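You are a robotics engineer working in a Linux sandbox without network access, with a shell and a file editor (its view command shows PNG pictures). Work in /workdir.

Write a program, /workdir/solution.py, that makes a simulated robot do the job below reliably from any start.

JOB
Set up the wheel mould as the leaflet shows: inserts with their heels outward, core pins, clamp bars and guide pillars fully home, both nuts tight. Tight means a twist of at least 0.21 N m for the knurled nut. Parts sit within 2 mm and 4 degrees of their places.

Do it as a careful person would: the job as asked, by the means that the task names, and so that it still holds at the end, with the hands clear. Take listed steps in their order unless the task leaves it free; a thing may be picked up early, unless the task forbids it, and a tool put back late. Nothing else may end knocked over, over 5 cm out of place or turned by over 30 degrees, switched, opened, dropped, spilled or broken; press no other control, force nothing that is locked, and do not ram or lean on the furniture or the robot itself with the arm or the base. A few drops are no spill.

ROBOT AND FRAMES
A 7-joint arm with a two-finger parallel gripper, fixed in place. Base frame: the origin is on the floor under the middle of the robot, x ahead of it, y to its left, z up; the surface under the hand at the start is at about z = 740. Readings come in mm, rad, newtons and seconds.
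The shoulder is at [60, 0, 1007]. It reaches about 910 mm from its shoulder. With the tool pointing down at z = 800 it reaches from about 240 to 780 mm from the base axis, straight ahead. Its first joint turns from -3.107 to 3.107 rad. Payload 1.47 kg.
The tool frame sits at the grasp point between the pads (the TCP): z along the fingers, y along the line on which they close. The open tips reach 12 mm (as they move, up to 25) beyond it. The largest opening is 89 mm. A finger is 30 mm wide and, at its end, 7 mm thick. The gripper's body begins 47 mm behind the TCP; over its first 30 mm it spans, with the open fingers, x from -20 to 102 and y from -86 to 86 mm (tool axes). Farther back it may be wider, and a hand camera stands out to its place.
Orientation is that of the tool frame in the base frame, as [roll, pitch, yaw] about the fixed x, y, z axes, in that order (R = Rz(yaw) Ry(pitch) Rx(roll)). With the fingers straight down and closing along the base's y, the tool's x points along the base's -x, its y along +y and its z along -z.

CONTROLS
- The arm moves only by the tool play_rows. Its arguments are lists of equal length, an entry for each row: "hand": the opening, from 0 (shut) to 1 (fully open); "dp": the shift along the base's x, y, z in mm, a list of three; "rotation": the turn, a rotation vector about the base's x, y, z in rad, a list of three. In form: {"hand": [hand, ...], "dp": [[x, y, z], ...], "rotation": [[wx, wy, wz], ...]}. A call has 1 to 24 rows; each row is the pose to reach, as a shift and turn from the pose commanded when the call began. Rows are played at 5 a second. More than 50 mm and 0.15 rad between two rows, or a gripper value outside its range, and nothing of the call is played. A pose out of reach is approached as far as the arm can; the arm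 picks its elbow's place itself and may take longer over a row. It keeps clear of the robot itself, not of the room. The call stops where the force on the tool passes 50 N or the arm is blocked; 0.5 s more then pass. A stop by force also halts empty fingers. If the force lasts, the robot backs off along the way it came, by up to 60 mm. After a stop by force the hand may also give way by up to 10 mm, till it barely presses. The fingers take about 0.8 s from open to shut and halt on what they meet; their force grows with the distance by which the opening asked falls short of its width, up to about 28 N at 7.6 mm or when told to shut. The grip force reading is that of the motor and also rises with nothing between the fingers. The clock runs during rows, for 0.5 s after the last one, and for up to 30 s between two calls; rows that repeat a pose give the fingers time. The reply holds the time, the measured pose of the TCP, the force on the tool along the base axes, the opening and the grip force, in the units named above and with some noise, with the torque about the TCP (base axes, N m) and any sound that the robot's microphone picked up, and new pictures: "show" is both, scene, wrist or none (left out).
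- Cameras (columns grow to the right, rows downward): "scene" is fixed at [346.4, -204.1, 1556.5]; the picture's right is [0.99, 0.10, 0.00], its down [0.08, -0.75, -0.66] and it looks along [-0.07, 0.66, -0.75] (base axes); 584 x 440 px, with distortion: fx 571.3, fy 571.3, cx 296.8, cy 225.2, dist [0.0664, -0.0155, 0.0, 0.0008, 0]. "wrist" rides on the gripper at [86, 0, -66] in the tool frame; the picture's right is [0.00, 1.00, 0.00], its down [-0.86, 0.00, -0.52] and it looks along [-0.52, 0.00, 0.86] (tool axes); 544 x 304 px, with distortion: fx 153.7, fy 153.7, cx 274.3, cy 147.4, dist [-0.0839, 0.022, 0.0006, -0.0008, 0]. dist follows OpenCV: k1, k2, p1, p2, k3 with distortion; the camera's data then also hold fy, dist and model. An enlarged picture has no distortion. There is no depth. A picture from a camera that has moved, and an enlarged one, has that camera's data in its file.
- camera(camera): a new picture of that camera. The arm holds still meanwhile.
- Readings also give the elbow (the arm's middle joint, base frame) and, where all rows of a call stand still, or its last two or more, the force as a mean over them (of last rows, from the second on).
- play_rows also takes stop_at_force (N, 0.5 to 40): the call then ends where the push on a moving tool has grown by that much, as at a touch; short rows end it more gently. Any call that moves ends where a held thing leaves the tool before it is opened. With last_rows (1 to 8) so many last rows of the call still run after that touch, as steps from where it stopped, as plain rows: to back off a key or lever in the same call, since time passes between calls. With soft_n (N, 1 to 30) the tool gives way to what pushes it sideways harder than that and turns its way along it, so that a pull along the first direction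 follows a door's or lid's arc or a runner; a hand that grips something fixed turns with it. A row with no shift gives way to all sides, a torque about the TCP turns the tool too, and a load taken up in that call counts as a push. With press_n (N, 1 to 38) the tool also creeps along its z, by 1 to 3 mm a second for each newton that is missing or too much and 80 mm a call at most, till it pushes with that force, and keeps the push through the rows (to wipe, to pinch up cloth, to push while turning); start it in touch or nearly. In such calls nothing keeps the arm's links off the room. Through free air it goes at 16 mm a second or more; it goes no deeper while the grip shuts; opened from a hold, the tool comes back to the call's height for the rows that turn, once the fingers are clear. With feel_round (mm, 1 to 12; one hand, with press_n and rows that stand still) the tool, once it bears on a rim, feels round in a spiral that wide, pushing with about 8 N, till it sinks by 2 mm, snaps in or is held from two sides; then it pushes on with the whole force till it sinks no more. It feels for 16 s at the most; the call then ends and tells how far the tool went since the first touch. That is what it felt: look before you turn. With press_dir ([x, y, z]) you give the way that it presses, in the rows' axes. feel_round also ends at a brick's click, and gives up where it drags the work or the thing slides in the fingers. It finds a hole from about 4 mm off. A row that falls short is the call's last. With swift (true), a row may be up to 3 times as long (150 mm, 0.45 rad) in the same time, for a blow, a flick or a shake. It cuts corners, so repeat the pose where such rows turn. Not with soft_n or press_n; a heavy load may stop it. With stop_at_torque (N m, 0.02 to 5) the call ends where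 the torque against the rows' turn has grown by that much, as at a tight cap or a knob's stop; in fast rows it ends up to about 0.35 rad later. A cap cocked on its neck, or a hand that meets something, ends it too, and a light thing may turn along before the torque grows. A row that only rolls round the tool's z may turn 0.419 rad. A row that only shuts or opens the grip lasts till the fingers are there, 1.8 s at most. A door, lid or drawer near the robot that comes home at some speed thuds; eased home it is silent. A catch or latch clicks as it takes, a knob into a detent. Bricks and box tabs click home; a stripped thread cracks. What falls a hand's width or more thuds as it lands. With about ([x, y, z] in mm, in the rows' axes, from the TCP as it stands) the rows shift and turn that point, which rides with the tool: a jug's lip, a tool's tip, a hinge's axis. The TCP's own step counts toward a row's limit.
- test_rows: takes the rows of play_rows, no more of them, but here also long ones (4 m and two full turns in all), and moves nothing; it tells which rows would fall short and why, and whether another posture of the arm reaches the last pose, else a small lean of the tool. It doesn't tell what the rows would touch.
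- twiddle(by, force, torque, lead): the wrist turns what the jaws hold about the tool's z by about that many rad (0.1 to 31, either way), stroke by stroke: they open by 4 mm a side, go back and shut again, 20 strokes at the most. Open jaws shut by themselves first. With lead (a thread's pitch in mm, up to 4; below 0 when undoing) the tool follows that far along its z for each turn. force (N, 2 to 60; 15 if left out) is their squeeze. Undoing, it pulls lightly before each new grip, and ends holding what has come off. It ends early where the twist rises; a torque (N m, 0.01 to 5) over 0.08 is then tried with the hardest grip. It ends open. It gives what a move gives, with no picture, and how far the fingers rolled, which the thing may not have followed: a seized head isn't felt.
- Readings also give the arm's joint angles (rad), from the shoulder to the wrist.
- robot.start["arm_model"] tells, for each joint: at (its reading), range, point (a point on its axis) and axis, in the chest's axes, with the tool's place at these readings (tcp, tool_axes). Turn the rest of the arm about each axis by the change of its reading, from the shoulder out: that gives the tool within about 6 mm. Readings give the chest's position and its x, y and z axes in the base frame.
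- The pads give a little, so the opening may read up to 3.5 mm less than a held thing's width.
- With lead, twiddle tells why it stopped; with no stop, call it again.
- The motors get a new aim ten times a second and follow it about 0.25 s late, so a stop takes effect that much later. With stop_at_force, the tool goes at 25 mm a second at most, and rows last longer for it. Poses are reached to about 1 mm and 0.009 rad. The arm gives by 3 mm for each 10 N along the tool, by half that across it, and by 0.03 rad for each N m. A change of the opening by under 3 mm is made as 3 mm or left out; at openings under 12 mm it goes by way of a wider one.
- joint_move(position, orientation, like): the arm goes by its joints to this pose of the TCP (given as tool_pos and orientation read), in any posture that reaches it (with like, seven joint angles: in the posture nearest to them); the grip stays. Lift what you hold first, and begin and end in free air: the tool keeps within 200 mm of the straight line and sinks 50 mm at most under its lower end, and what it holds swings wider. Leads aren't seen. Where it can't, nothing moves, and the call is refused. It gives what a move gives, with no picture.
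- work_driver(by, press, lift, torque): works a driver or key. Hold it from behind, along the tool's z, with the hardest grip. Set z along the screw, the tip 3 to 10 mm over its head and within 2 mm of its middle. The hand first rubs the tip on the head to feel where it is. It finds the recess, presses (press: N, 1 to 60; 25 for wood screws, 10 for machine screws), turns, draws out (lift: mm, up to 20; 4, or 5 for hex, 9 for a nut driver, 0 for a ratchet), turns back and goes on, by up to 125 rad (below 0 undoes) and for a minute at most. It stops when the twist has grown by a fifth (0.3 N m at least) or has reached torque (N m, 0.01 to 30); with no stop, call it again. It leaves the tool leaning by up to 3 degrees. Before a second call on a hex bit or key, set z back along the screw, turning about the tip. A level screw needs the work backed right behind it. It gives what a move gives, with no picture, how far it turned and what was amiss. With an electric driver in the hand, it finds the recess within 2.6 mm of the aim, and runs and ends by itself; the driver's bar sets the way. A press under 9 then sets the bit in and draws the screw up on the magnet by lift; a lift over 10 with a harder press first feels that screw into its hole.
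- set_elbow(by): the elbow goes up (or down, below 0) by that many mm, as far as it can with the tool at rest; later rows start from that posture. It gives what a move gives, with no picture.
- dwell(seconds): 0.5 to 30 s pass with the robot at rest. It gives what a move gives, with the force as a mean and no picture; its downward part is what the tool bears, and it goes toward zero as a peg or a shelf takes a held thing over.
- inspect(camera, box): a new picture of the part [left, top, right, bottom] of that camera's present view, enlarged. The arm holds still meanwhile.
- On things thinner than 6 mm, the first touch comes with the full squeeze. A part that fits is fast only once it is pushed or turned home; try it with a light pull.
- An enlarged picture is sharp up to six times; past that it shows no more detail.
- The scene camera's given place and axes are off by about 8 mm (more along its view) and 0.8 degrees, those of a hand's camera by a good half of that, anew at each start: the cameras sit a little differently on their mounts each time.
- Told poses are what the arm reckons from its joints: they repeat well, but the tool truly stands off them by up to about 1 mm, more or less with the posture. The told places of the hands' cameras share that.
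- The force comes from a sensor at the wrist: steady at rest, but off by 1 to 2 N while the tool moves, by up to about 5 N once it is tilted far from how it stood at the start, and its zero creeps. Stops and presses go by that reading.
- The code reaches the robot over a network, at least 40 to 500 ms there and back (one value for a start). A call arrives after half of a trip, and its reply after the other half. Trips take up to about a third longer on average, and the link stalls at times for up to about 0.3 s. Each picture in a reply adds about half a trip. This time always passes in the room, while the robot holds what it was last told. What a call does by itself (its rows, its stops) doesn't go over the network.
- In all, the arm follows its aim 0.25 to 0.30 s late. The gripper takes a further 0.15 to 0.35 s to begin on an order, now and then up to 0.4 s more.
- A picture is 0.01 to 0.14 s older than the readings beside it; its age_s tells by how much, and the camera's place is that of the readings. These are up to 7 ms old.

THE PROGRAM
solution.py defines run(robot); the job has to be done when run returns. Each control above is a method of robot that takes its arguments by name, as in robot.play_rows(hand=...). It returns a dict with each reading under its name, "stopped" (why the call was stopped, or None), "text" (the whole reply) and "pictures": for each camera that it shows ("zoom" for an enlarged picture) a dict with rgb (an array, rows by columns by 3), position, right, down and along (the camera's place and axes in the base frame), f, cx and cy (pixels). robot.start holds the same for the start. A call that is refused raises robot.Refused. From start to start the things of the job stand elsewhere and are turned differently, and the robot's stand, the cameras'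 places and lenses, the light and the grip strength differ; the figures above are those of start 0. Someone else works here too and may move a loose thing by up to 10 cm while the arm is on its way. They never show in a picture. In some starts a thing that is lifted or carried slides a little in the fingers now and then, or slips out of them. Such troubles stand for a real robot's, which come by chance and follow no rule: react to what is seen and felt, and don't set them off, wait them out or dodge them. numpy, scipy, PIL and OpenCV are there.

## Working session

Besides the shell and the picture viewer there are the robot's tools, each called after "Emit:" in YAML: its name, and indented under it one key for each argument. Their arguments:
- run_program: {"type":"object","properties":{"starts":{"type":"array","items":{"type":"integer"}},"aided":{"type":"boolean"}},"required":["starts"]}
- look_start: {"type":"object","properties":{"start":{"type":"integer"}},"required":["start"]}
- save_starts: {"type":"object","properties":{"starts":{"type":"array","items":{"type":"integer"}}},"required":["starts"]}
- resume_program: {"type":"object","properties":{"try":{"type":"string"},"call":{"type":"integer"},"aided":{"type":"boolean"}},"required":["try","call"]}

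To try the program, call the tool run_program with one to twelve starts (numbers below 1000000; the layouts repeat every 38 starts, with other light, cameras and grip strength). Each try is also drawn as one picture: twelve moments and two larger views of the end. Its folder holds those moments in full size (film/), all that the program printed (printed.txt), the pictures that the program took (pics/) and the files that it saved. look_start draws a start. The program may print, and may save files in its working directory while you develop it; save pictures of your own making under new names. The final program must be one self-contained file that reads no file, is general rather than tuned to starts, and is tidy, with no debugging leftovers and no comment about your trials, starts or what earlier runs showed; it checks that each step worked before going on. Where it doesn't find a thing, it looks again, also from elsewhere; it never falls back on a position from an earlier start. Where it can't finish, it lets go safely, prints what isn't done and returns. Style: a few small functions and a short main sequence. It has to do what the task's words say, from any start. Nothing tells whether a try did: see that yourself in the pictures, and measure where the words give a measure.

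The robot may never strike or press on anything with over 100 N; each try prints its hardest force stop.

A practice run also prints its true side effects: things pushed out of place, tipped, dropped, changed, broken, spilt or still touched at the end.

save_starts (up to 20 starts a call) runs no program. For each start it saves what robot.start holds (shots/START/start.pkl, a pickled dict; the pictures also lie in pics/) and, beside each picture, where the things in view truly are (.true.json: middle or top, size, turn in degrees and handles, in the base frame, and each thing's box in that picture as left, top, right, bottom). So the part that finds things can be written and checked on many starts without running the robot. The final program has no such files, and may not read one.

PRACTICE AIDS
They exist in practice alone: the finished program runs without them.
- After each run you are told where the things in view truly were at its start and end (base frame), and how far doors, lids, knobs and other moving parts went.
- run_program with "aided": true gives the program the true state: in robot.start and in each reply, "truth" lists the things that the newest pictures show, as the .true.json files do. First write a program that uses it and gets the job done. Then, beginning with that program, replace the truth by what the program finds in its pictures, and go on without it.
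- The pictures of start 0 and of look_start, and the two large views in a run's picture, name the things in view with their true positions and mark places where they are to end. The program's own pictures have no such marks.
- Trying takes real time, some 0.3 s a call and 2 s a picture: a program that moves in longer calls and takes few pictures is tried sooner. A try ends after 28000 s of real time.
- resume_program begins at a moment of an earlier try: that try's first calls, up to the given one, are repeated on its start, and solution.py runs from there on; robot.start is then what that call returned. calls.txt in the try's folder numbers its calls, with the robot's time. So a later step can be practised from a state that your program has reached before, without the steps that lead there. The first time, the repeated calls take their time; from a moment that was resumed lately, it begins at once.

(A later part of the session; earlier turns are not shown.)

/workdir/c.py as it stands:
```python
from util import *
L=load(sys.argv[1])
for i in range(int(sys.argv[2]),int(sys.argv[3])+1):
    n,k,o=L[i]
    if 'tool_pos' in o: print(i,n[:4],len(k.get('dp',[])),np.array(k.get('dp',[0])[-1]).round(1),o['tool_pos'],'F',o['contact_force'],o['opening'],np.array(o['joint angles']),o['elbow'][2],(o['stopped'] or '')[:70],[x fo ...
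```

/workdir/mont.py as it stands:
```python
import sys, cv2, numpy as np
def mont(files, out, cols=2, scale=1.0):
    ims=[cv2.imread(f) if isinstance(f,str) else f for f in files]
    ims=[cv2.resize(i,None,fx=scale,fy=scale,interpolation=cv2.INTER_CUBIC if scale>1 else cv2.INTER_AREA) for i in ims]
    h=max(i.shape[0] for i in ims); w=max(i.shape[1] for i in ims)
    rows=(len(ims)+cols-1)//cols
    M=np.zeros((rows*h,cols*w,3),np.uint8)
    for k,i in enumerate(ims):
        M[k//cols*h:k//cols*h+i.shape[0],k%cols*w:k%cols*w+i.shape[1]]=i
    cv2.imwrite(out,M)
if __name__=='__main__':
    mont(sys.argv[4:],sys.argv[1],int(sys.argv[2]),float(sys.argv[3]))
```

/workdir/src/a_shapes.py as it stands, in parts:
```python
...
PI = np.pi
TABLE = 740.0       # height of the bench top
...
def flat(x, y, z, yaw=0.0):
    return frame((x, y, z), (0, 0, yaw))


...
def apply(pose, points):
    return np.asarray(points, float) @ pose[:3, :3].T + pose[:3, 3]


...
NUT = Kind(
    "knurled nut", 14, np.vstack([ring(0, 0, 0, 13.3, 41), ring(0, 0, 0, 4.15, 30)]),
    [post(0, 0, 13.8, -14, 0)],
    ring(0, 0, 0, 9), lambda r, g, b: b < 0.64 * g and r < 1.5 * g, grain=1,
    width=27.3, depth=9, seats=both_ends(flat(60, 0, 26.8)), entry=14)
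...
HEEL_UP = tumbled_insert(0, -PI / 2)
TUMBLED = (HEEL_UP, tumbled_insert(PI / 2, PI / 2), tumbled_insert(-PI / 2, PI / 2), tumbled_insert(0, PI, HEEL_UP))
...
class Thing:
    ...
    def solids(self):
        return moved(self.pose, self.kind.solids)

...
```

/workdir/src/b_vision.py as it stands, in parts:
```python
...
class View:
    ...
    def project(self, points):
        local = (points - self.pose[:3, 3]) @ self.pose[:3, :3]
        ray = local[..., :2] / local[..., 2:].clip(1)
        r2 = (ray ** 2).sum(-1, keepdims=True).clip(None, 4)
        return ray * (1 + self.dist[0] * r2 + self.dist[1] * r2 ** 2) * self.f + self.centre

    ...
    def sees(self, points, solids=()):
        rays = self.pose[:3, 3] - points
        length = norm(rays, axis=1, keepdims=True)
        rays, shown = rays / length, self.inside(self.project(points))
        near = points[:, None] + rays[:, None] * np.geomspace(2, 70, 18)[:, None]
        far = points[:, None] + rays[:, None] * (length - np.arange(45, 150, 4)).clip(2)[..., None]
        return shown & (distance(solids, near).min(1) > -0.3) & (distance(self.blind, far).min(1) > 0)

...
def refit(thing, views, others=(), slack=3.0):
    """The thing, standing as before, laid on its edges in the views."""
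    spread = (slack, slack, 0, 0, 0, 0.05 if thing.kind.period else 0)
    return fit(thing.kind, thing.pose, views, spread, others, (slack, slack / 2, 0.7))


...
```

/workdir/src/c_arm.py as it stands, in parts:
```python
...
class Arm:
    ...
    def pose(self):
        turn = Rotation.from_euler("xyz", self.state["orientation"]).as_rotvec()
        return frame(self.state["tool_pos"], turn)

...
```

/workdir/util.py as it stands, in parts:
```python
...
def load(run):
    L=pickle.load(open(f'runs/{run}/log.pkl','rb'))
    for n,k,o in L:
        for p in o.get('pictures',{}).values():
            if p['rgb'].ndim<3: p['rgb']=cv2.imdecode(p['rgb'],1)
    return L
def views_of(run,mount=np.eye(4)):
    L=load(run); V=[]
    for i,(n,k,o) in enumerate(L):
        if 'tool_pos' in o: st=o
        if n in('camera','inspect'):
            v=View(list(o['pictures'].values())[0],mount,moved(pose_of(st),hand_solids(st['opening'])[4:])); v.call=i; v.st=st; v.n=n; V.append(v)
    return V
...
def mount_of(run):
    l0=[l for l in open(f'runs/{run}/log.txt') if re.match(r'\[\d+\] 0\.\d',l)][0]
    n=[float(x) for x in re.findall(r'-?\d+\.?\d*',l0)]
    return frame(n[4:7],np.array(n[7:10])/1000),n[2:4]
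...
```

Emit:
run_program:
  starts: [39,40,42,44,49,51,53,57]

```text
start 39: the program ran to its end; ended at 1403 s after 770 calls; force stops 0; side effects: none; picture: runs/019_start39/film.png
truly, at the start (base frame, mm): cavity insert middle [414.0, 243.0, 753.0], turned -178.0 degrees; core pin middle [585.0, 231.0, 755.0], turned -1.0 degrees; cavity insert middle [83.0, 534.0, 753.0], turned 118.0 degrees; core pin middle [563.0, 432.0, 755.0], turned 19.0 degrees; cavity insert middle [231.0, 648.0, 753.0], turned 157.0 degrees; core pin middle [515.0, 481.0, 755.0], turned -138.0 degrees; cavity insert middle [299.0, 532.0, 753.0], turned 58.0 degrees; core pin middle [546.0, 383.0, 755.0], turned 18.0 degrees; clamp bar middle [308.0, 285.0, 746.0], turned 7.0 degrees; guide pillar middle [191.0, 426.0, 775.0], turned -13.0 degrees; clamp bar middle [464.0, 150.0, 746.0], turned -3.0 degrees; guide pillar middle [122.0, 486.0, 775.0], turned -40.0 degrees; knurled nut middle [494.0, 254.0, 747.0], turned -109.0 degrees; knurled nut middle [715.0, 347.0, 747.0], turned -62.0 degrees; core pin holder middle [562.0, 301.0, 750.0], turned -45.0 degrees
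truly, at the end (base frame, mm): cavity insert middle [390.0, 378.0, 767.0], turned -45.0 degrees; core pin middle [390.0, 455.0, 775.0], turned -76.0 degrees; cavity insert middle [428.0, 416.0, 767.0], turned -45.0 degrees; core pin middle [388.0, 380.0, 775.0], turned 34.0 degrees; cavity insert middle [349.0, 419.0, 767.0], turned 135.0 degrees; core pin middle [426.0, 418.0, 775.0], turned -123.0 degrees; cavity insert middle [387.0, 457.0, 767.0], turned 135.0 degrees; core pin middle [351.0, 417.0, 775.0], turned -27.0 degrees; clamp bar middle [292.0, 283.0, 753.0], turned 5.0 degrees; guide pillar middle [191.0, 426.0, 775.0], turned -13.0 degrees; clamp bar middle [429.0, 377.0, 774.0], turned -45.0 degrees; guide pillar middle [122.0, 486.0, 775.0], turned -40.0 degrees; knurled nut middle [494.0, 254.0, 747.0], turned -109.0 degrees; knurled nut middle [715.0, 347.0, 747.0], turned -62.0 degrees; mould bolster middle [394.0, 423.0, 767.0], turned -45.0 degrees; mould leaflet middle [605.0, 611.0, 873.0], turned -53.0 degrees
gave up clamp bar
Stopped, as no clamp bar is to be seen. Not fitted: 1 x clamp bar, 2 x knurled nut, 2 x guide pillar
real 1774 calls 771

start 40: the program ran to its end; ended at 875 s after 410 calls; force stops 0; side effects: none; picture: runs/019_start40/film.png
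truly, at the start (base frame, mm): cavity insert middle [151.0, 477.0, 753.0], turned -149.0 degrees; core pin middle [267.0, 657.0, 755.0], turned 98.0 degrees; cavity insert middle [215.0, 762.0, 753.0], turned -28.0 degrees; core pin middle [646.0, 420.0, 755.0], turned -69.0 degrees; cavity insert middle [323.0, 734.0, 753.0], turned 120.0 degrees; core pin middle [570.0, 309.0, 755.0], turned 48.0 degrees; cavity insert middle [81.0, 562.0, 753.0], turned 12.0 degrees; core pin middle [608.0, 391.0, 755.0], turned -33.0 degrees; clamp bar middle [248.0, 463.0, 746.0], turned -138.0 degrees; guide pillar middle [155.0, 584.0, 775.0], turned -71.0 degrees; clamp bar middle [380.0, 337.0, 746.0], turned 111.0 degrees; guide pillar middle [88.0, 650.0, 775.0], turned -24.0 degrees; knurled nut middle [570.0, 487.0, 747.0], turned 149.0 degrees; knurled nut middle [406.0, 253.0, 747.0], turned 104.0 degrees
truly, at the end (base frame, mm): core pin middle [267.0, 657.0, 755.0], turned 98.0 degrees; cavity insert middle [355.0, 484.0, 767.0], turned -45.0 degrees; core pin middle [646.0, 420.0, 755.0], turned -69.0 degrees; cavity insert middle [352.0, 563.0, 767.0], turned 135.0 degrees; core pin middle [570.0, 309.0, 755.0], turned 48.0 degrees; cavity insert middle [314.0, 525.0, 767.0], turned 135.0 degrees; core pin middle [608.0, 391.0, 755.0], turned -33.0 degrees; clamp bar middle [248.0, 463.0, 746.0], turned -138.0 degrees; guide pillar middle [162.0, 587.0, 775.0], turned -67.0 degrees; clamp bar middle [380.0, 337.0, 746.0], turned 111.0 degrees; guide pillar middle [88.0, 650.0, 775.0], turned -24.0 degrees; knurled nut middle [570.0, 487.0, 747.0], turned 149.0 degrees; knurled nut middle [406.0, 253.0, 747.0], turned 104.0 degrees; mould bolster middle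 [359.0, 529.0, 767.0], turned -45.0 degrees; core pin holder middle [527.0, 407.0, 750.0], turned -45.0 degrees; mould leaflet middle [557.0, 749.0, 873.0], turned -41.0 degrees
gave up insert
Stopped, as no insert is to be seen. Not fitted: 1 x insert, 4 x core pin, 2 x clamp bar, 2 x knurled nut, 2 x guide pillar
real 1677 calls 411

start 42: the program ran to its end; ended at 939 s after 390 calls; force stops 0; side effects: none; picture: runs/019_start42/film.png
truly, at the start (base frame, mm): cavity insert middle [227.0, 393.0, 753.0], turned -21.0 degrees; core pin middle [428.0, 308.0, 755.0], turned -156.0 degrees; cavity insert middle [-11.0, 575.0, 753.0], turned -8.0 degrees; core pin middle [435.0, 483.0, 755.0], turned -131.0 degrees; cavity insert middle [249.0, 782.0, 753.0], turned 33.0 degrees; core pin middle [470.0, 314.0, 755.0], turned -105.0 degrees; cavity insert middle [130.0, 464.0, 753.0], turned -27.0 degrees; core pin middle [402.0, 375.0, 755.0], turned 158.0 degrees; clamp bar middle [91.0, 701.0, 746.0], turned -160.0 degrees; guide pillar middle [102.0, 581.0, 775.0], turned -59.0 degrees; clamp bar middle [334.0, 322.0, 746.0], turned -42.0 degrees; guide pillar middle [124.0, 543.0, 775.0], turned -36.0 degrees; knurled nut middle [362.0, 222.0, 747.0], turned -117.0 degrees; knurled nut middle [567.0, 386.0, 747.0], turned -47.0 degrees; mould bolster middle [288.0, 529.0, 767.0], turned -45.0 degrees; core pin holder middle [456.0, 407.0, 750.0], turned -45.0 degrees
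truly, at the end (base frame, mm): cavity insert middle [284.0, 484.0, 767.0], turned -45.0 degrees; core pin middle [428.0, 308.0, 755.0], turned -156.0 degrees; cavity insert middle [31.0, 594.0, 761.0], turned 150.0 degrees; core pin middle [435.0, 483.0, 755.0], turned -131.0 degrees; cavity insert middle [249.0, 782.0, 753.0], turned 33.0 degrees; core pin middle [470.0, 314.0, 755.0], turned -105.0 degrees; cavity insert middle [323.0, 522.0, 767.0], turned -45.0 degrees; core pin middle [402.0, 375.0, 755.0], turned 158.0 degrees; clamp bar middle [91.0, 701.0, 746.0], turned -160.0 degrees; guide pillar middle [102.0, 581.0, 775.0], turned -59.0 degrees; clamp bar middle [334.0, 322.0, 746.0], turned -42.0 degrees; guide pillar middle [124.0, 543.0, 775.0], turned -36.0 degrees; knurled nut middle [362.0, 222.0, 747.0], turned -117.0 degrees; knurled nut middle [567.0, 386.0, 747.0], turned -47.0 degrees; shipping label middle [-22.0, 905.0, 815.0], turned -45.0 degrees; red tape gun middle [-161.0, 808.0, 769.0], turned -25.0 degrees
gave up insert
Stopped, as no way was found to fit the insert. Not fitted: 2 x insert, 4 x core pin, 2 x clamp bar, 2 x knurled nut, 2 x guide pillar
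real 1726 calls 391

start 44: the program ran to its end; ended at 853 s after 378 calls; force stops 0; side effects: none; picture: runs/019_start44/film.png
truly, at the start (base frame, mm): cavity insert middle [218.0, 557.0, 753.0], turned 127.0 degrees; core pin middle [553.0, 340.0, 755.0], turned -122.0 degrees; cavity insert middle [30.0, 464.0, 753.0], turned 121.0 degrees; core pin middle [430.0, 118.0, 755.0], turned -174.0 degrees; cavity insert middle [318.0, 549.0, 753.0], turned -53.0 degrees; core pin middle [589.0, 170.0, 755.0], turned 143.0 degrees; cavity insert middle [94.0, 387.0, 753.0], turned 170.0 degrees; core pin middle [586.0, 386.0, 755.0], turned -151.0 degrees; clamp bar middle [405.0, 247.0, 746.0], turned 131.0 degrees; guide pillar middle [203.0, 356.0, 775.0], turned -17.0 degrees; clamp bar middle [309.0, 185.0, 746.0], turned -1.0 degrees; guide pillar middle [204.0, 453.0, 775.0], turned -54.0 degrees; knurled nut middle [225.0, 260.0, 747.0], turned -102.0 degrees; knurled nut middle [492.0, 174.0, 747.0], turned 79.0 degrees; mould bolster middle [359.0, 387.0, 767.0], turned -45.0 degrees; mould leaflet middle [495.0, 650.0, 873.0], turned -52.0 degrees
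truly, at the end (base frame, mm): cavity insert middle [314.0, 383.0, 767.0], turned 135.0 degrees; core pin middle [553.0, 340.0, 755.0], turned -122.0 degrees; cavity insert middle [-205.0, 628.0, 753.0], turned 69.0 degrees; core pin middle [430.0, 118.0, 755.0], turned -174.0 degrees; cavity insert middle [355.0, 343.0, 767.0], turned -45.0 degrees; core pin middle [589.0, 170.0, 755.0], turned 143.0 degrees; cavity insert middle [352.0, 421.0, 767.0], turned 135.0 degrees; core pin middle [586.0, 386.0, 755.0], turned -151.0 degrees; clamp bar middle [405.0, 247.0, 746.0], turned 131.0 degrees; guide pillar middle [203.0, 356.0, 775.0], turned -17.0 degrees; clamp bar middle [309.0, 185.0, 746.0], turned -1.0 degrees; guide pillar middle [204.0, 453.0, 775.0], turned -54.0 degrees; knurled nut middle [225.0, 260.0, 747.0], turned -102.0 degrees; knurled nut middle [492.0, 174.0, 747.0], turned 79.0 degrees; mould bolster middle [359.0, 387.0, 767.0], turned -45.0 degrees; core pin holder middle [527.0, 265.0, 750.0], turned -45.0 degrees
gave up insert
Stopped, as no insert is to be seen. Not fitted: 1 x insert, 4 x core pin, 2 x clamp bar, 2 x knurled nut, 2 x guide pillar
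real 1661 calls 379

start 49: the program ran to its end; ended at 886 s after 367 calls; force stops 0; side effects: none; picture: runs/019_start49/film.png
truly, at the start (base frame, mm): cavity insert middle [406.0, 180.0, 753.0], turned -127.0 degrees; core pin middle [481.0, -124.0, 755.0], turned 135.0 degrees; cavity insert middle [555.0, 461.0, 753.0], turned -26.0 degrees; core pin middle [623.0, 144.0, 755.0], turned -79.0 degrees; cavity insert middle [449.0, 393.0, 753.0], turned 87.0 degrees; core pin middle [627.0, 65.0, 755.0], turned -105.0 degrees; cavity insert middle [342.0, 414.0, 753.0], turned 114.0 degrees; core pin middle [539.0, 34.0, 755.0], turned 84.0 degrees; clamp bar middle [353.0, 321.0, 746.0], turned 176.0 degrees; guide pillar middle [478.0, 307.0, 775.0], turned -65.0 degrees; clamp bar middle [340.0, 52.0, 746.0], turned -163.0 degrees; guide pillar middle [457.0, 465.0, 775.0], turned -115.0 degrees; knurled nut middle [487.0, -79.0, 747.0], turned 98.0 degrees; knurled nut middle [424.0, 61.0, 747.0], turned -34.0 degrees; mould bolster middle [528.0, 170.0, 767.0], turned -90.0 degrees; red tape gun middle [408.0, 684.0, 769.0], turned -70.0 degrees
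truly, at the end (base frame, mm): cavity insert middle [399.0, 178.0, 753.0], turned 55.0 degrees; core pin middle [481.0, -124.0, 755.0], turned 135.0 degrees; cavity insert middle [547.0, 199.0, 767.0], turned 90.0 degrees; core pin middle [623.0, 144.0, 755.0], turned -79.0 degrees; cavity insert middle [493.0, 199.0, 767.0], turned 90.0 degrees; core pin middle [627.0, 65.0, 755.0], turned -105.0 degrees; cavity insert middle [547.0, 141.0, 767.0], turned -90.0 degrees; core pin middle [539.0, 34.0, 755.0], turned 84.0 degrees; clamp bar middle [353.0, 321.0, 746.0], turned 176.0 degrees; guide pillar middle [478.0, 307.0, 775.0], turned -65.0 degrees; clamp bar middle [340.0, 52.0, 746.0], turned -163.0 degrees; guide pillar middle [457.0, 465.0, 775.0], turned -115.0 degrees; knurled nut middle [487.0, -79.0, 747.0], turned 98.0 degrees; knurled nut middle [424.0, 61.0, 747.0], turned -34.0 degrees; mould bolster middle [528.0, 170.0, 767.0], turned -90.0 degrees; core pin holder middle [560.0, -35.0, 750.0], turned -90.0 degrees
gave up insert
Stopped, as the tumbled insert is not where it was. Not fitted: 1 x insert, 4 x core pin, 2 x clamp bar, 2 x knurled nut, 2 x guide pillar
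real 1701 calls 368

start 51: the program ran to its end; ended at 826 s after 403 calls; force stops 0; side effects: none; picture: runs/019_start51/film.png
truly, at the start (base frame, mm): cavity insert middle [430.0, 470.0, 753.0], turned 125.0 degrees; core pin middle [160.0, 595.0, 755.0], turned -59.0 degrees; cavity insert middle [131.0, 653.0, 753.0], turned -23.0 degrees; core pin middle [331.0, 341.0, 755.0], turned 154.0 degrees; cavity insert middle [-25.0, 491.0, 753.0], turned 116.0 degrees; core pin middle [290.0, 356.0, 755.0], turned 22.0 degrees; cavity insert middle [164.0, 731.0, 753.0], turned -162.0 degrees; core pin middle [397.0, 526.0, 755.0], turned -13.0 degrees; clamp bar middle [55.0, 431.0, 746.0], turned 77.0 degrees; guide pillar middle [104.0, 493.0, 775.0], turned -42.0 degrees; clamp bar middle [183.0, 357.0, 746.0], turned -149.0 degrees; guide pillar middle [5.0, 564.0, 775.0], turned -40.0 degrees; knurled nut middle [316.0, 598.0, 747.0], turned -107.0 degrees; knurled nut middle [290.0, 205.0, 747.0], turned -93.0 degrees; mould bolster middle [253.0, 493.0, 767.0], turned -45.0 degrees; core pin holder middle [421.0, 371.0, 750.0], turned -45.0 degrees
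truly, at the end (base frame, mm): cavity insert middle [208.0, 489.0, 767.0], turned 136.0 degrees; core pin middle [160.0, 595.0, 755.0], turned -59.0 degrees; cavity insert middle [124.0, 662.0, 759.0], turned 160.0 degrees; core pin middle [331.0, 341.0, 755.0], turned 154.0 degrees; cavity insert middle [248.0, 448.0, 767.0], turned -45.0 degrees; core pin middle [290.0, 356.0, 755.0], turned 22.0 degrees; cavity insert middle [287.0, 487.0, 767.0], turned -45.0 degrees; core pin middle [397.0, 526.0, 755.0], turned -13.0 degrees; clamp bar middle [55.0, 431.0, 746.0], turned 77.0 degrees; guide pillar middle [104.0, 493.0, 775.0], turned -42.0 degrees; clamp bar middle [183.0, 357.0, 746.0], turned -149.0 degrees; guide pillar middle [5.0, 564.0, 775.0], turned -40.0 degrees; knurled nut middle [316.0, 598.0, 747.0], turned -107.0 degrees; knurled nut middle [290.0, 205.0, 747.0], turned -93.0 degrees; mould bolster middle [253.0, 493.0, 767.0], turned -45.0 degrees; mould leaflet middle [469.0, 682.0, 873.0], turned -54.0 degrees
gave up insert
Stopped, as no insert is to be seen. Not fitted: 1 x insert, 4 x core pin, 2 x clamp bar, 2 x knurled nut, 2 x guide pillar
real 1671 calls 404

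start 53: the program ran to its end; ended at 2057 s after 999 calls; force stops 0; side effects: none; picture: runs/019_start53/film.png
truly, at the start (base frame, mm): cavity insert middle [53.0, 480.0, 753.0], turned -124.0 degrees; core pin middle [245.0, 325.0, 755.0], turned -84.0 degrees; cavity insert middle [135.0, 641.0, 753.0], turned 39.0 degrees; core pin middle [259.0, 386.0, 755.0], turned -125.0 degrees; cavity insert middle [262.0, 579.0, 753.0], turned -106.0 degrees; core pin middle [302.0, 325.0, 755.0], turned -173.0 degrees; cavity insert middle [204.0, 664.0, 753.0], turned -20.0 degrees; core pin middle [505.0, 425.0, 755.0], turned 57.0 degrees; clamp bar middle [414.0, 242.0, 746.0], turned 130.0 degrees; guide pillar middle [242.0, 435.0, 775.0], turned -31.0 degrees; clamp bar middle [379.0, 146.0, 746.0], turned -130.0 degrees; guide pillar middle [131.0, 491.0, 775.0], turned -9.0 degrees; knurled nut middle [356.0, 276.0, 747.0], turned 63.0 degrees; knurled nut middle [628.0, 364.0, 747.0], turned -27.0 degrees; core pin holder middle [527.0, 336.0, 750.0], turned -45.0 degrees; mould bolster middle [359.0, 458.0, 767.0], turned -45.0 degrees
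truly, at the end (base frame, mm): cavity insert middle [352.0, 492.0, 767.0], turned 135.0 degrees; core pin middle [316.0, 452.0, 775.0], turned 129.0 degrees; cavity insert middle [314.0, 454.0, 767.0], turned 135.0 degrees; core pin middle [355.0, 490.0, 775.0], turned 161.0 degrees; cavity insert middle [393.0, 452.0, 767.0], turned -45.0 degrees; core pin middle [352.0, 416.0, 775.0], turned -12.0 degrees; cavity insert middle [355.0, 413.0, 767.0], turned -45.0 degrees; core pin middle [391.0, 454.0, 775.0], turned 162.0 degrees; clamp bar middle [313.0, 493.0, 774.0], turned 135.0 degrees; guide pillar middle [444.0, 424.0, 779.0], turned 14.0 degrees; clamp bar middle [394.0, 412.0, 774.0], turned -45.0 degrees; guide pillar middle [262.0, 482.0, 779.0], turned -23.0 degrees; knurled nut middle [419.0, 347.0, 747.0], turned -150.0 degrees; knurled nut middle [396.0, 410.0, 787.0], turned 19.0 degrees; mould bolster middle [359.0, 458.0, 767.0], turned -45.0 degrees; mould leaflet middle [477.0, 672.0, 873.0], turned -45.0 degrees
gave up knurled nut
The wheel mould is set up.
real 2028 calls 1000

start 57: the program ran to its end; ended at 1962 s after 862 calls; force stops 0; side effects: none; picture: runs/019_start57/film.png
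truly, at the start (base frame, mm): cavity insert middle [235.0, 511.0, 753.0], turned -60.0 degrees; core pin middle [359.0, 244.0, 755.0], turned 68.0 degrees; cavity insert middle [452.0, 452.0, 753.0], turned 52.0 degrees; core pin middle [283.0, 289.0, 755.0], turned 169.0 degrees; cavity insert middle [216.0, 597.0, 753.0], turned 61.0 degrees; core pin middle [542.0, 179.0, 755.0], turned -39.0 degrees; cavity insert middle [157.0, 528.0, 753.0], turned -156.0 degrees; core pin middle [330.0, 539.0, 755.0], turned -115.0 degrees; clamp bar middle [150.0, 359.0, 746.0], turned 127.0 degrees; guide pillar middle [137.0, 446.0, 775.0], turned -77.0 degrees; clamp bar middle [400.0, 206.0, 746.0], turned -40.0 degrees; guide pillar middle [113.0, 557.0, 775.0], turned -68.0 degrees; knurled nut middle [457.0, 138.0, 747.0], turned -124.0 degrees; knurled nut middle [249.0, 258.0, 747.0], turned -11.0 degrees; core pin holder middle [527.0, 265.0, 750.0], turned -45.0 degrees; mould bolster middle [359.0, 387.0, 767.0], turned -45.0 degrees
truly, at the end (base frame, mm): cavity insert middle [355.0, 343.0, 767.0], turned -45.0 degrees; core pin middle [354.0, 419.0, 775.0], turned 23.0 degrees; cavity insert middle [352.0, 421.0, 767.0], turned 135.0 degrees; core pin middle [353.0, 345.0, 775.0], turned 124.0 degrees; cavity insert middle [314.0, 383.0, 767.0], turned 135.0 degrees; core pin middle [316.0, 381.0, 775.0], turned -55.0 degrees; cavity insert middle [393.0, 380.0, 767.0], turned -45.0 degrees; core pin middle [391.0, 382.0, 775.0], turned -71.0 degrees; clamp bar middle [313.0, 422.0, 774.0], turned 135.0 degrees; guide pillar middle [262.0, 411.0, 779.0], turned 36.0 degrees; clamp bar middle [394.0, 341.0, 774.0], turned -45.0 degrees; guide pillar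 middle [445.0, 353.0, 779.0], turned -173.0 degrees; knurled nut middle [311.0, 424.0, 787.0], turned -169.0 degrees; knurled nut middle [396.0, 339.0, 787.0], turned 9.0 degrees; mould bolster middle [359.0, 387.0, 767.0], turned -45.0 degrees; core pin holder middle [527.0, 265.0, 750.0], turned -45.0 degrees
The wheel mould is set up.
real 1940 calls 863
```

```bash
cd /workdir && for s in 40 42 49; do echo == $s; grep -E "GRASP|TROUB|survey|aside|set |sight" runs/019_start$s/log.txt | sed 's/survey \([0-9]*\).*/survey \1/' | cut -c1-105 | uniq -f1 | head -48 | tail -42; done; echo == 53;  grep -E "GRASP|TROUB|survey|aside|set |sight" runs/019_start53/log.txt | sed -n '/GRASP knur/,/GAVE/p' | cut -c1-105 | head -40
```

```text
== 40
[40] survey 15
[43] sight 0.98 [0.37 0.16] 0.0
[44] GRASP insert 17.58 True [152.52 477.64] -0.85 0.0 33.06
[48] sight 0.98 [-0.14  0.12] 0.0
[55] TROUBLE deliberate drop 0.0
[81] survey 14
[105] sight 0.98 [0.05 0.31] 0.0
[106] GRASP insert 17.33 True [ 77.02 560.75] -1.33 0.0 12.32
[110] sight 0.93 [-0.16  0.15] -0.0
[117] TROUBLE deliberate drop 0.0
[138] survey 14
[161] sight 0.94 [ 0.82 -0.4 ] -0.01
[162] GRASP insert 15.05 True [128.75 576.38] -1.34 0.0 7.72
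[166] sight 0.91 [0.01 0.4 ] -0.0
[189] sight 0.92 [-0.2  1.5] -0.01
[190] GRASP insert 7.06 False [322.29 732.08] 0.88 0.5 27.73
[194] sight 0.94 [ 0.36 -0.56] 0.0
[197] aside [240.22 -57.38] 0.94 0.5
[203] set True 0.63
[209] sight 0.98 [0.58 0.55] 0.0
[210] GRASP insert 17.53 True [483.1 313.4] 0.93 0.0 28.09
[214] sight 0.89 [-0.04 -0.56] -0.0
[241] sight 0.94 [0.2  1.05] 0.01
[242] GRASP insert 6.1 False [211.25 763.04] -0.3 0.35 51.57
[246] sight 0.97 [-0.09  0.01] -0.0
[249] aside [240.1  -57.92] -0.64 0.35
[256] set True 0.7
[263] sight 0.99 [-1.08  0.91] -0.0
[264] GRASP insert 17.54 True [481.25 313.65] 0.93 0.0 26.61
[268] sight 0.9 [ 0.38 -0.68] 0.0
[287] TROUBLE no insert is to be seen 42.9
[309] survey 11
[313] TROUBLE no insert is to be seen 42.9
[333] survey 11
[337] TROUBLE no insert is to be seen 42.9
[358] survey 11
[362] TROUBLE no insert is to be seen 42.9
[381] survey 11
[385] TROUBLE no insert is to be seen 42.9
[405] survey 11
[409] TROUBLE no insert is to be seen 42.2
== 42
[37] survey 15
[40] sight 0.83 [ 0.41 -0.07] 0.0
[41] GRASP insert 17.35 True [-14.04 575.19] 1.3 0.0 64.92
[45] sight 0.96 [0.49 0.26] -0.0
[52] TROUBLE deliberate drop 0.0
[77] survey 15
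[82] sight 0.92 [-0.   -0.12] 0.0
[83] GRASP insert 17.23 True [223.89 394.11] -1.53 0.0 34.14
[89] sight 0.93 [-0.06  0.13] 0.01
[96] TROUBLE deliberate drop 0.0
[121] survey 15
[124] sight 0.99 [0.11 0.19] -0.0
[125] GRASP insert 17.42 True [218.49 399.92] 1.15 0.0 36.86
[129] sight 0.96 [ 0.22 -0.48] -0.0
[152] sight 0.97 [ 0.32 -0.16] 0.0
[153] GRASP insert 14.26 True [127.1  465.62] 1.25 0.0 6.89
[157] sight 0.94 [ 0.25 -0.02] 0.01
[180] sight 0.94 [ 0.08 -0.71] -0.01
[181] GRASP tumbled insert 9.59 False [ 14.34 631.5 ] -0.81 0.0 24.8
[185] sight 0.89 [ 0.   -0.25] 0.0
[188] aside [-225.95 -127.85] 0.99 0.0
[193] set True 0.1
[199] sight 0.75 [-0.24 -0.11] 0.0
[200] TROUBLE a core pin has been moved 42.9
[228] survey 13
[231] sight 0.75 [ 2.04 -0.96] -0.01
[232] TROUBLE a core pin has been moved 42.9
[260] survey 13
[262] TROUBLE the arm was stopped in row 3: the arm was blocked (arm near the robot's body) 42.9
[285] survey 13
[288] sight 0.82 [ 1.83 -0.54] -0.0
[289] GRASP tumbled insert 17.51 False [ 32.29 593.3 ] 0.98 0.61 49.12
[293] sight 0.5 [ 1.53 -0.9 ] 0.0
[293] TROUBLE the tumbled insert is not where it was 42.9
[321] survey 13
[324] sight 0.84 [ 1.66 -0.91] -0.01
[325] TROUBLE a core pin has been moved 42.9
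[331] TROUBLE the arm was stopped in row 2: the arm was blocked (arm near the robot's body) 88.8
[354] survey 13
[357] sight 0.77 [ 2.64 -0.72] -0.01
[358] TROUBLE a core pin has been moved 42.9
[389] survey 13
== 49
[38] survey 15
[41] sight 0.94 [ 0.29 -0.39] 0.0
[42] GRASP insert 17.78 True [408.16 182.22] 0.44 0.0 14.09
[46] sight 0.91 [-0.08 -0.5 ] -0.01
[53] TROUBLE deliberate drop 0.0
[75] survey 15
[78] sight 0.98 [0.19 0.2 ] -0.0
[79] GRASP insert 17.64 True [448.69 390.23] 0.72 0.0 16.68
[83] sight 0.9 [-0.01 -0.26] 0.0
[90] TROUBLE deliberate drop 0.0
[117] survey 15
[120] sight 0.93 [-0.01 -0.31] 0.01
[121] GRASP insert 17.66 True [426.5  407.71] 0.68 0.0 17.78
[125] sight 0.92 [ 0.1  -0.43] 0.0
[148] sight 0.98 [0.42 0.15] 0.01
[149] GRASP insert 17.49 True [343.12 411.94] 1.01 0.0 22.85
[153] sight 0.96 [-0.11 -0.53] 0.0
[157] TROUBLE the arm was stopped in row 4: the held thing left the tool 0.0
[182] survey 14
[185] sight 0.96 [-0.05 -0.01] 0.01
[186] GRASP insert 17.4 True [552.42 462.22] -1.21 0.0 55.79
[190] sight 0.92 [-0.24  0.44] 0.0
[213] sight 0.96 [ 0.45 -0.29] -0.0
[214] GRASP insert 17.39 True [346.77 413.21] 1.23 0.0 16.97
[218] sight 0.95 [ 0.  -0.6] -0.0
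[247] sight 0.43 [ 0.37 -0.4 ] -0.02
[247] TROUBLE the tumbled insert is not where it was 42.8
[269] survey 12
[272] sight 0.45 [ 0.42 -0.07] -0.02
[272] TROUBLE the tumbled insert is not where it was 43.2
[292] survey 12
[295] sight 0.55 [ 0.5  -0.26] -0.02
[295] TROUBLE the tumbled insert is not where it was 42.8
[316] survey 12
[319] sight 0.53 [ 0.78 -0.11] -0.01
[319] TROUBLE the tumbled insert is not where it was 42.8
[340] survey 12
[343] sight 0.29 [0.49 0.22] -0.01
[343] TROUBLE the tumbled insert is not where it was 42.5
[363] survey 12
[366] sight 0.39 [ 0.38 -0.53] -0.01
[366] TROUBLE the tumbled insert is not where it was 42.5
== 53
[663] GRASP knurled nut 17.98 True [355.07 275.21] 0.03 0.0 43.75
[667] sight 0.93 [-0.24 -0.57] 0.0
[674] TROUBLE deliberate drop 0.0
[694] survey 5 ['der0.95', 'lar0.95', 'nut0.86', 'nut0.79']
[697] sight 0.93 [ 0.12 -0.54] 0.0
[698] GRASP knurled nut 17.98 True [627.68 363.15] -0.05 0.0 42.47
[702] sight 0.94 [-0.56 -0.33] 0.0
[709] TROUBLE deliberate drop 0.0
[732] survey 5 ['lar0.91', 'nut0.85', 'lar0.80', 'nut0.75']
[735] sight 0.92 [-0.17 -0.44] 0.0
[736] GRASP knurled nut 17.97 True [624.39 366.11] -0.05 0.0 38.21
[740] sight 0.93 [-0.23 -0.14] 0.0
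[768] sight 0.44 [ 0.54 -0.27] 0.0
[768] TROUBLE the knurled nut is not where it was 34.0
[787] survey 4 ['lar0.91', 'der0.89', 'lar0.85', 'nut0.67']
[791] sight 0.45 [ 0.5  -0.32] 0.0
[791] TROUBLE the knurled nut is not where it was 34.0
[812] survey 4 ['lar0.97', 'lar0.93', 'der0.88', 'nut0.76']
[817] sight 0.49 [ 0.44 -0.42] 0.0
[817] TROUBLE the knurled nut is not where it was 34.3
[838] survey 4 ['der0.92', 'lar0.88', 'lar0.79', 'nut0.74']
[842] sight 0.42 [ 0.32 -0.71] 0.0
[842] TROUBLE the knurled nut is not where it was 34.7
[861] survey 4 ['lar0.89', 'der0.89', 'lar0.87', 'nut0.70']
[865] sight 0.44 [ 0.76 -0.37] 0.0
[865] TROUBLE the knurled nut is not where it was 34.7
[886] survey 4 ['lar1.00', 'der0.94', 'lar0.91', 'nut0.75']
[891] sight 0.49 [ 0.45 -0.1 ] 0.0
[891] TROUBLE the knurled nut is not where it was 33.7
[894] sight 0.93 [-0.64 -0.39] 0.0
[895] GRASP guide pillar 17.94 True [130.47 490.24] -0.12 0.0 65.32
[898] sight 1.0 [-0.2   0.08] 0.0
[905] TROUBLE deliberate drop 0.0
[925] survey 4 ['lar4.87', 'der0.94', 'lar0.87', 'nut0.76']
[928] sight 1.0 [-0.13 -0.63] 0.0
[929] GRASP guide pillar 17.94 True [241.99 434.28] -0.13 0.0 22.42
[932] sight 1.0 [-0.13 -0.02] 0.0
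[954] sight 0.95 [ 0.95 -1.74] -0.01
[955] GRASP fallen guide pillar 17.94 False [132.49 533.81] 0.12 0.61 86.13
[963] aside [-254.68  -41.7 ] -0.94 0.96
```

```bash
cd /workdir && cat > t8.py <<'EOF'
from util import *
ims=[]
for run,c,K,p in (('019_start49',247,TUMBLED[3],(399,178)),('019_start49',343,TUMBLED[3],(399,178)),('019_start53',768,NUT,(419,347)),('019_start42',293,HEEL_UP,(32.3,593.3))):
    m,_=mount_of(run); v=[v for v in views_of(run,m) if v.call in(c,c-1) and v.n=='inspect'][0]
    t=max((refit(Thing(K,flat(*p,TABLE+K.height,y)),[v]) for y in np.arange(36)*PI/18),key=lambda t:t.score); print(t.score,t.pose[:2,3])
    im=cv2.resize(v.rgb[...,::-1],None,fx=1.2,fy=1.2); P=apply(t.pose,t.kind.edges[:,:3]); P=P[v.sees(P,t.solids())]
    for u in v.project(P): cv2.circle(im,tuple(np.round((u+.5)*1.2-.5).astype(int).tolist()),1,(255,0,0),-1)
    ims.append(cv2.resize(im,(652,365)))
cv2.imwrite('v/a.png',np.vstack([np.hstack(ims[:2]),np.hstack(ims[2:])]))
EOF
python3 t8.py; python3 c.py 019_start42 260 263;  python3 c.py 019_start42 325 332; python3 c.py 019_start49 154 157; python3 - <<'EOF'
import cv2,glob,numpy as np
a=[cv2.imread(sorted(glob.glob(f'/workdir/runs/019_start{s}/film/*'))[i]) for s,i in ((40,0),(40,9),(44,0),(44,9))]
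a=[cv2.resize(x,(584,440)) for x in a]
cv2.imwrite('/workdir/v/b.png',np.vstack([np.hstack(a[:2]),np.hstack(a[2:])]))
EOF
```

```text
0.5524475524475524 [398.77 177.97]
0.5763888888888888 [399.   178.14]
0.5774647887323944 [418.68 345.88]
0.49044585987261147 [ 33.78 592.4 ]
261 play 2 [0. 0. 0.] [-12.4, 651.3, 967.0] F [0.3, 0.5, 0.0] 42.9 [ 1.9   0.73 -0.38  1.04  0.26  1.41 -0.79] 1193.0  []
262 play 10 [ 29.5 -49.6 -67.1] [-9.2, 643.7, 956.3] F [0.2, 0.7, -1.3] 42.9 [ 1.9   0.78 -0.38  0.97  0.21  1.49 -0.81] 1181.0 stopped in row 3: the arm was blocked (arm near the robot's body); the ['stops so far', 'stopped in row 3']
263 play 3 [0. 0. 0.] [-8.3, 644.0, 958.0] F [0.2, 0.6, -0.3] 42.9 [ 1.9   0.78 -0.38  0.97  0.21  1.49 -0.81] 1181.9  ['stops so far']
326 play 3 [0. 0. 0.] [16.4, 601.8, 900.7] F [1.0, 1.1, -2.0] 42.9 [ 1.87  0.96 -0.1   0.83 -0.37  1.77 -0.83] 1131.1  ['stops so far']
327 play 2 [0. 0. 0.] [16.5, 601.8, 900.7] F [0.9, 0.9, -2.0] 88.8 [ 1.87  0.96 -0.1   0.83 -0.37  1.77 -0.83] 1131.1  ['stops so far']
328 play 3 [  5.  -69.8   0. ] [21.2, 531.6, 900.0] F [1.0, 0.9, -1.8] 88.8 [ 1.89  0.62 -0.07  1.41 -0.39  1.56 -0.71] 1215.9  ['stops so far']
329 play 24 [-25.2  33.1  45.8] [-3.8, 564.9, 945.8] F [-0.4, 0.6, 0.2] 88.8 [ 1.87  0.4  -0.31  1.59  0.33  1.24  1.17] 1257.0  ['stops so far']
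330 play 13 [-11.6  15.2  21.2] [-15.8, 580.2, 967.3] F [0.1, 1.1, -0.4] 88.8 [ 2.1   0.43 -0.5   1.53  0.21  1.23  2.35] 1254.1  ['stops so far']
331 play 5 [-8.9 69.4 -0. ] [-15.6, 580.0, 966.1] F [0.0, 1.1, -0.9] 88.8 [ 2.09  0.43 -0.49  1.53  0.21  1.23  2.35] 1253.9 stopped in row 2: the arm was blocked (arm near the robot's body); the ['stops so far', 'stopped in row 2']
332 play 3 [0. 0. 0.] [-15.7, 580.6, 966.7] F [0.2, 1.0, -0.2] 88.8 [ 2.09  0.43 -0.49  1.53  0.21  1.23  2.35] 1253.9  ['stops so far']
154 play 3 [ -0.1  -0.6 -18. ] [342.7, 411.5, 801.4] F [0.1, 0.2, 0.2] 42.8 [ 1.14  0.35 -0.17  2.12  0.09  0.68 -1.08] 1265.1  []
155 play 10 [  0.1  -0.  -21.9] [342.4, 411.8, 780.2] F [0.1, 0.0, 0.0] 42.8 [ 1.13  0.39 -0.16  2.12  0.1   0.63 -1.09] 1258.1  []
156 play 2 [0. 0. 0.] [342.5, 411.9, 780.4] F [0.1, 0.1, 0.2] 36.0 [ 1.13  0.39 -0.16  2.12  0.1   0.63 -1.09] 1258.1  []
157 play 5 [ 0.   0.  84.3] [342.9, 411.4, 863.3] F [-0.3, 0.1, 0.0] 0.0 [ 1.13  0.23 -0.17  2.08  0.05  0.84 -1.05] 1280.9 stopped in row 4: the held thing left the tool; the commanded pose is  ['stopped in row 4']
```

View /workdir/v/a.png

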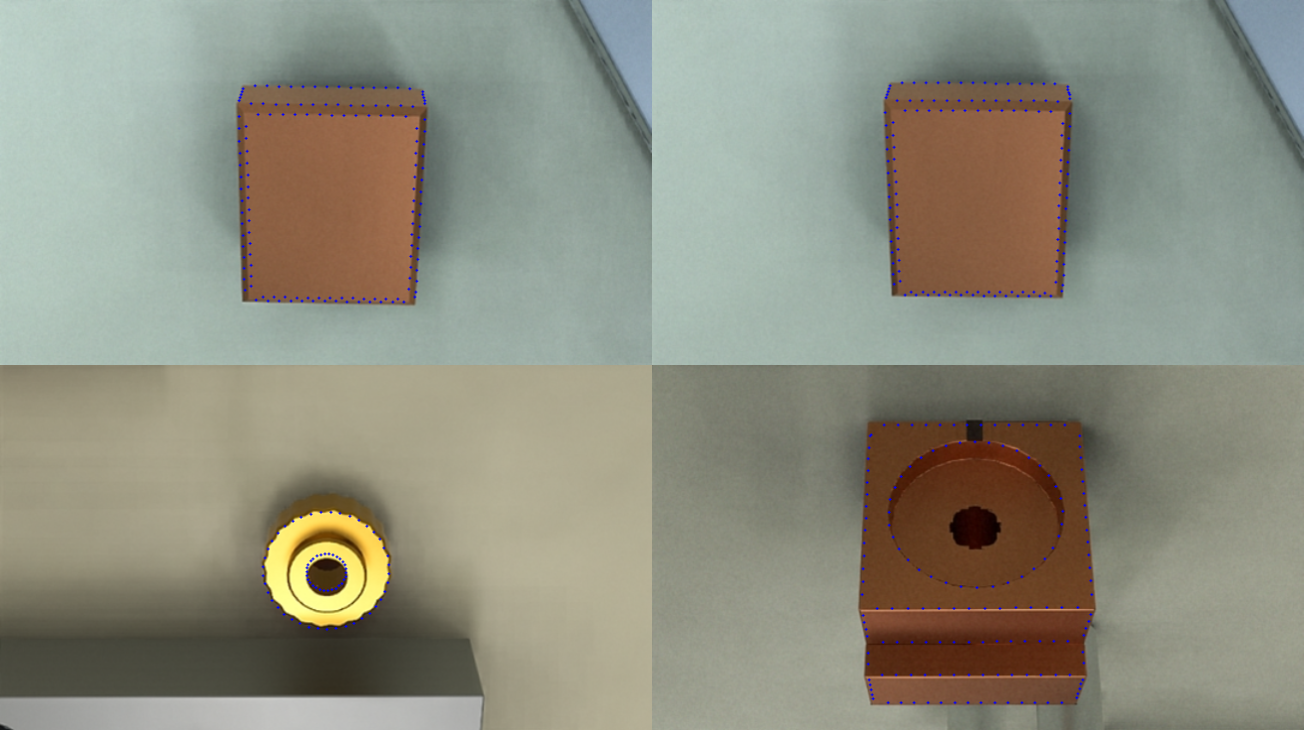

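View /workdir/v/b.png

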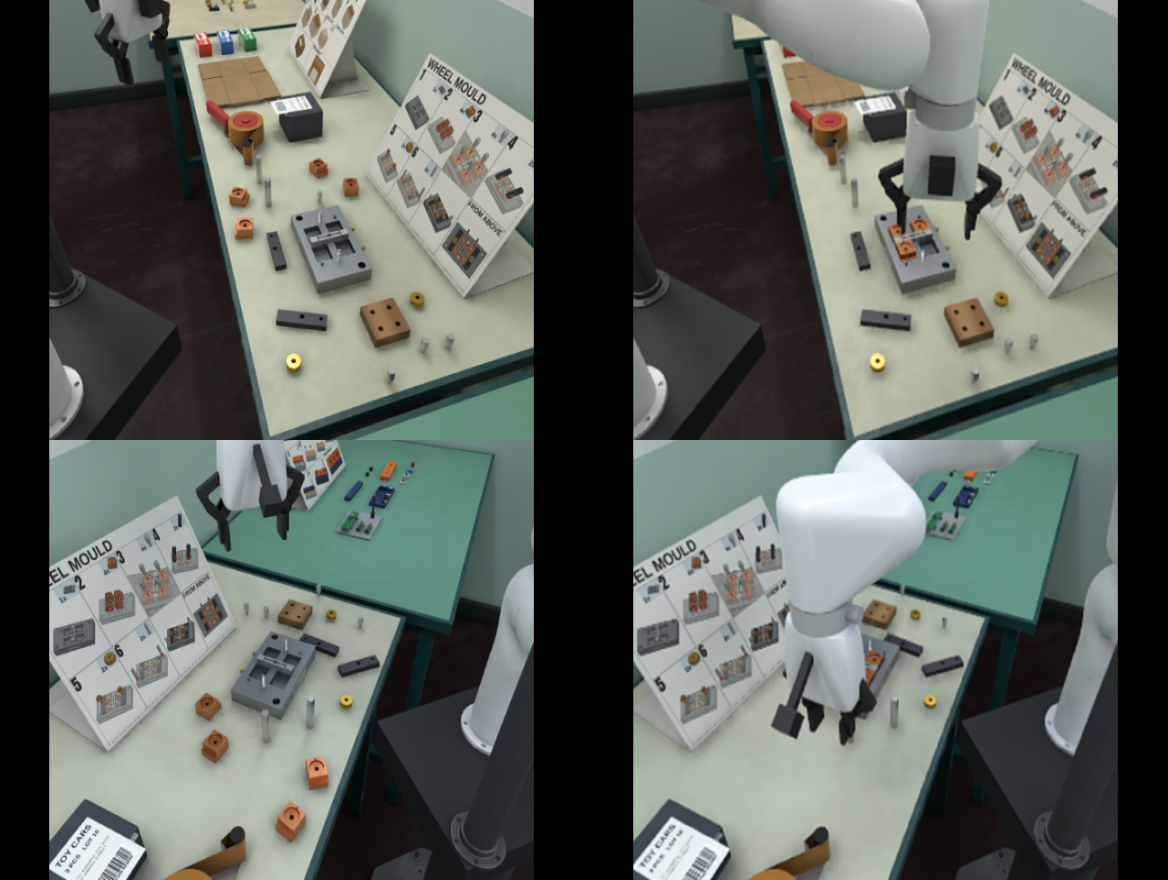

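```bash
cd /workdir && grep -l "blocked" runs/*/log.txt; grep -h "STOP.*blocked" runs/*/log.txt | cut -c1-140 | sort | uniq | head; python3 - <<'EOF'
from util import *
L=load('019_start42'); print(L[0][2]['pictures']['scene']['position']); print(L[262][2]['text'][:900]); 
for i in (257,258,259,260): print(i,L[i][0],L[i][2].get('tool_pos'),L[i][2].get('joint angles'),L[i][2].get('elbow'))
print(L[331][2]['elbow'])
import cv2
a=[cv2.resize(cv2.imread(f),(584,440)) for f in np.array(sorted(glob.glob('runs/019_start42/film/*')))[[0,8,9,11]]]
cv2.imwrite('/workdir/v/b.png',np.vstack([np.hstack(a[:2]),np.hstack(a[2:])]))
EOF
```

```text
runs/019_start42/log.txt
[262] STOP play_rows stopped in row 3: the arm was blocked (arm near the robot's body); the commanded pose is now the measured one
[331] STOP play_rows stopped in row 2: the arm was blocked (arm near the robot's body); the commanded pose is now the measured one
[-657.5  817.1 1687.7]
time: 598.1
tool_pos: [-9.2, 643.7, 956.3]
orientation: [-3.139, 0.089, 2.393]
contact_force: [0.2, 0.7, -1.3]
torque: [-0.15, 0.01, 0.01]
opening: 42.9
finger_force: 0.0
joint angles: [1.899, 0.78, -0.382, 0.974, 0.206, 1.494, -0.805]
elbow: [1.0, 234.1, 1181.0]
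joints allow a turn about the tool's z of: [0.0, -2.443]
chest position: [-0.1, 0.3, 1007.0]
chest axes: [[1.0, 0.0, 0.0001], [0.0, 1.0, -0.0001], [-0.0001, 0.0001, 1.0]]
stops so far: 1
stopped in row 3: the arm was blocked (arm near the robot's body); the commanded pose is now the measured one
257 play_rows [98.2, 552.2, 967.2] [1.948, 0.318, -0.518, 1.681, 0.168, 1.189, -0.963] [33.9, 135.0, 1271.0]
258 inspect None None None
259 play_rows [-12.4, 651.4, 967.1] [1.899, 0.728, -0.384, 1.042, 0.255, 1.414, -0.789] [4.0, 225.1, 1193.0]
260 inspect None None None
[-1.3, 155.0, 1253.9]
```

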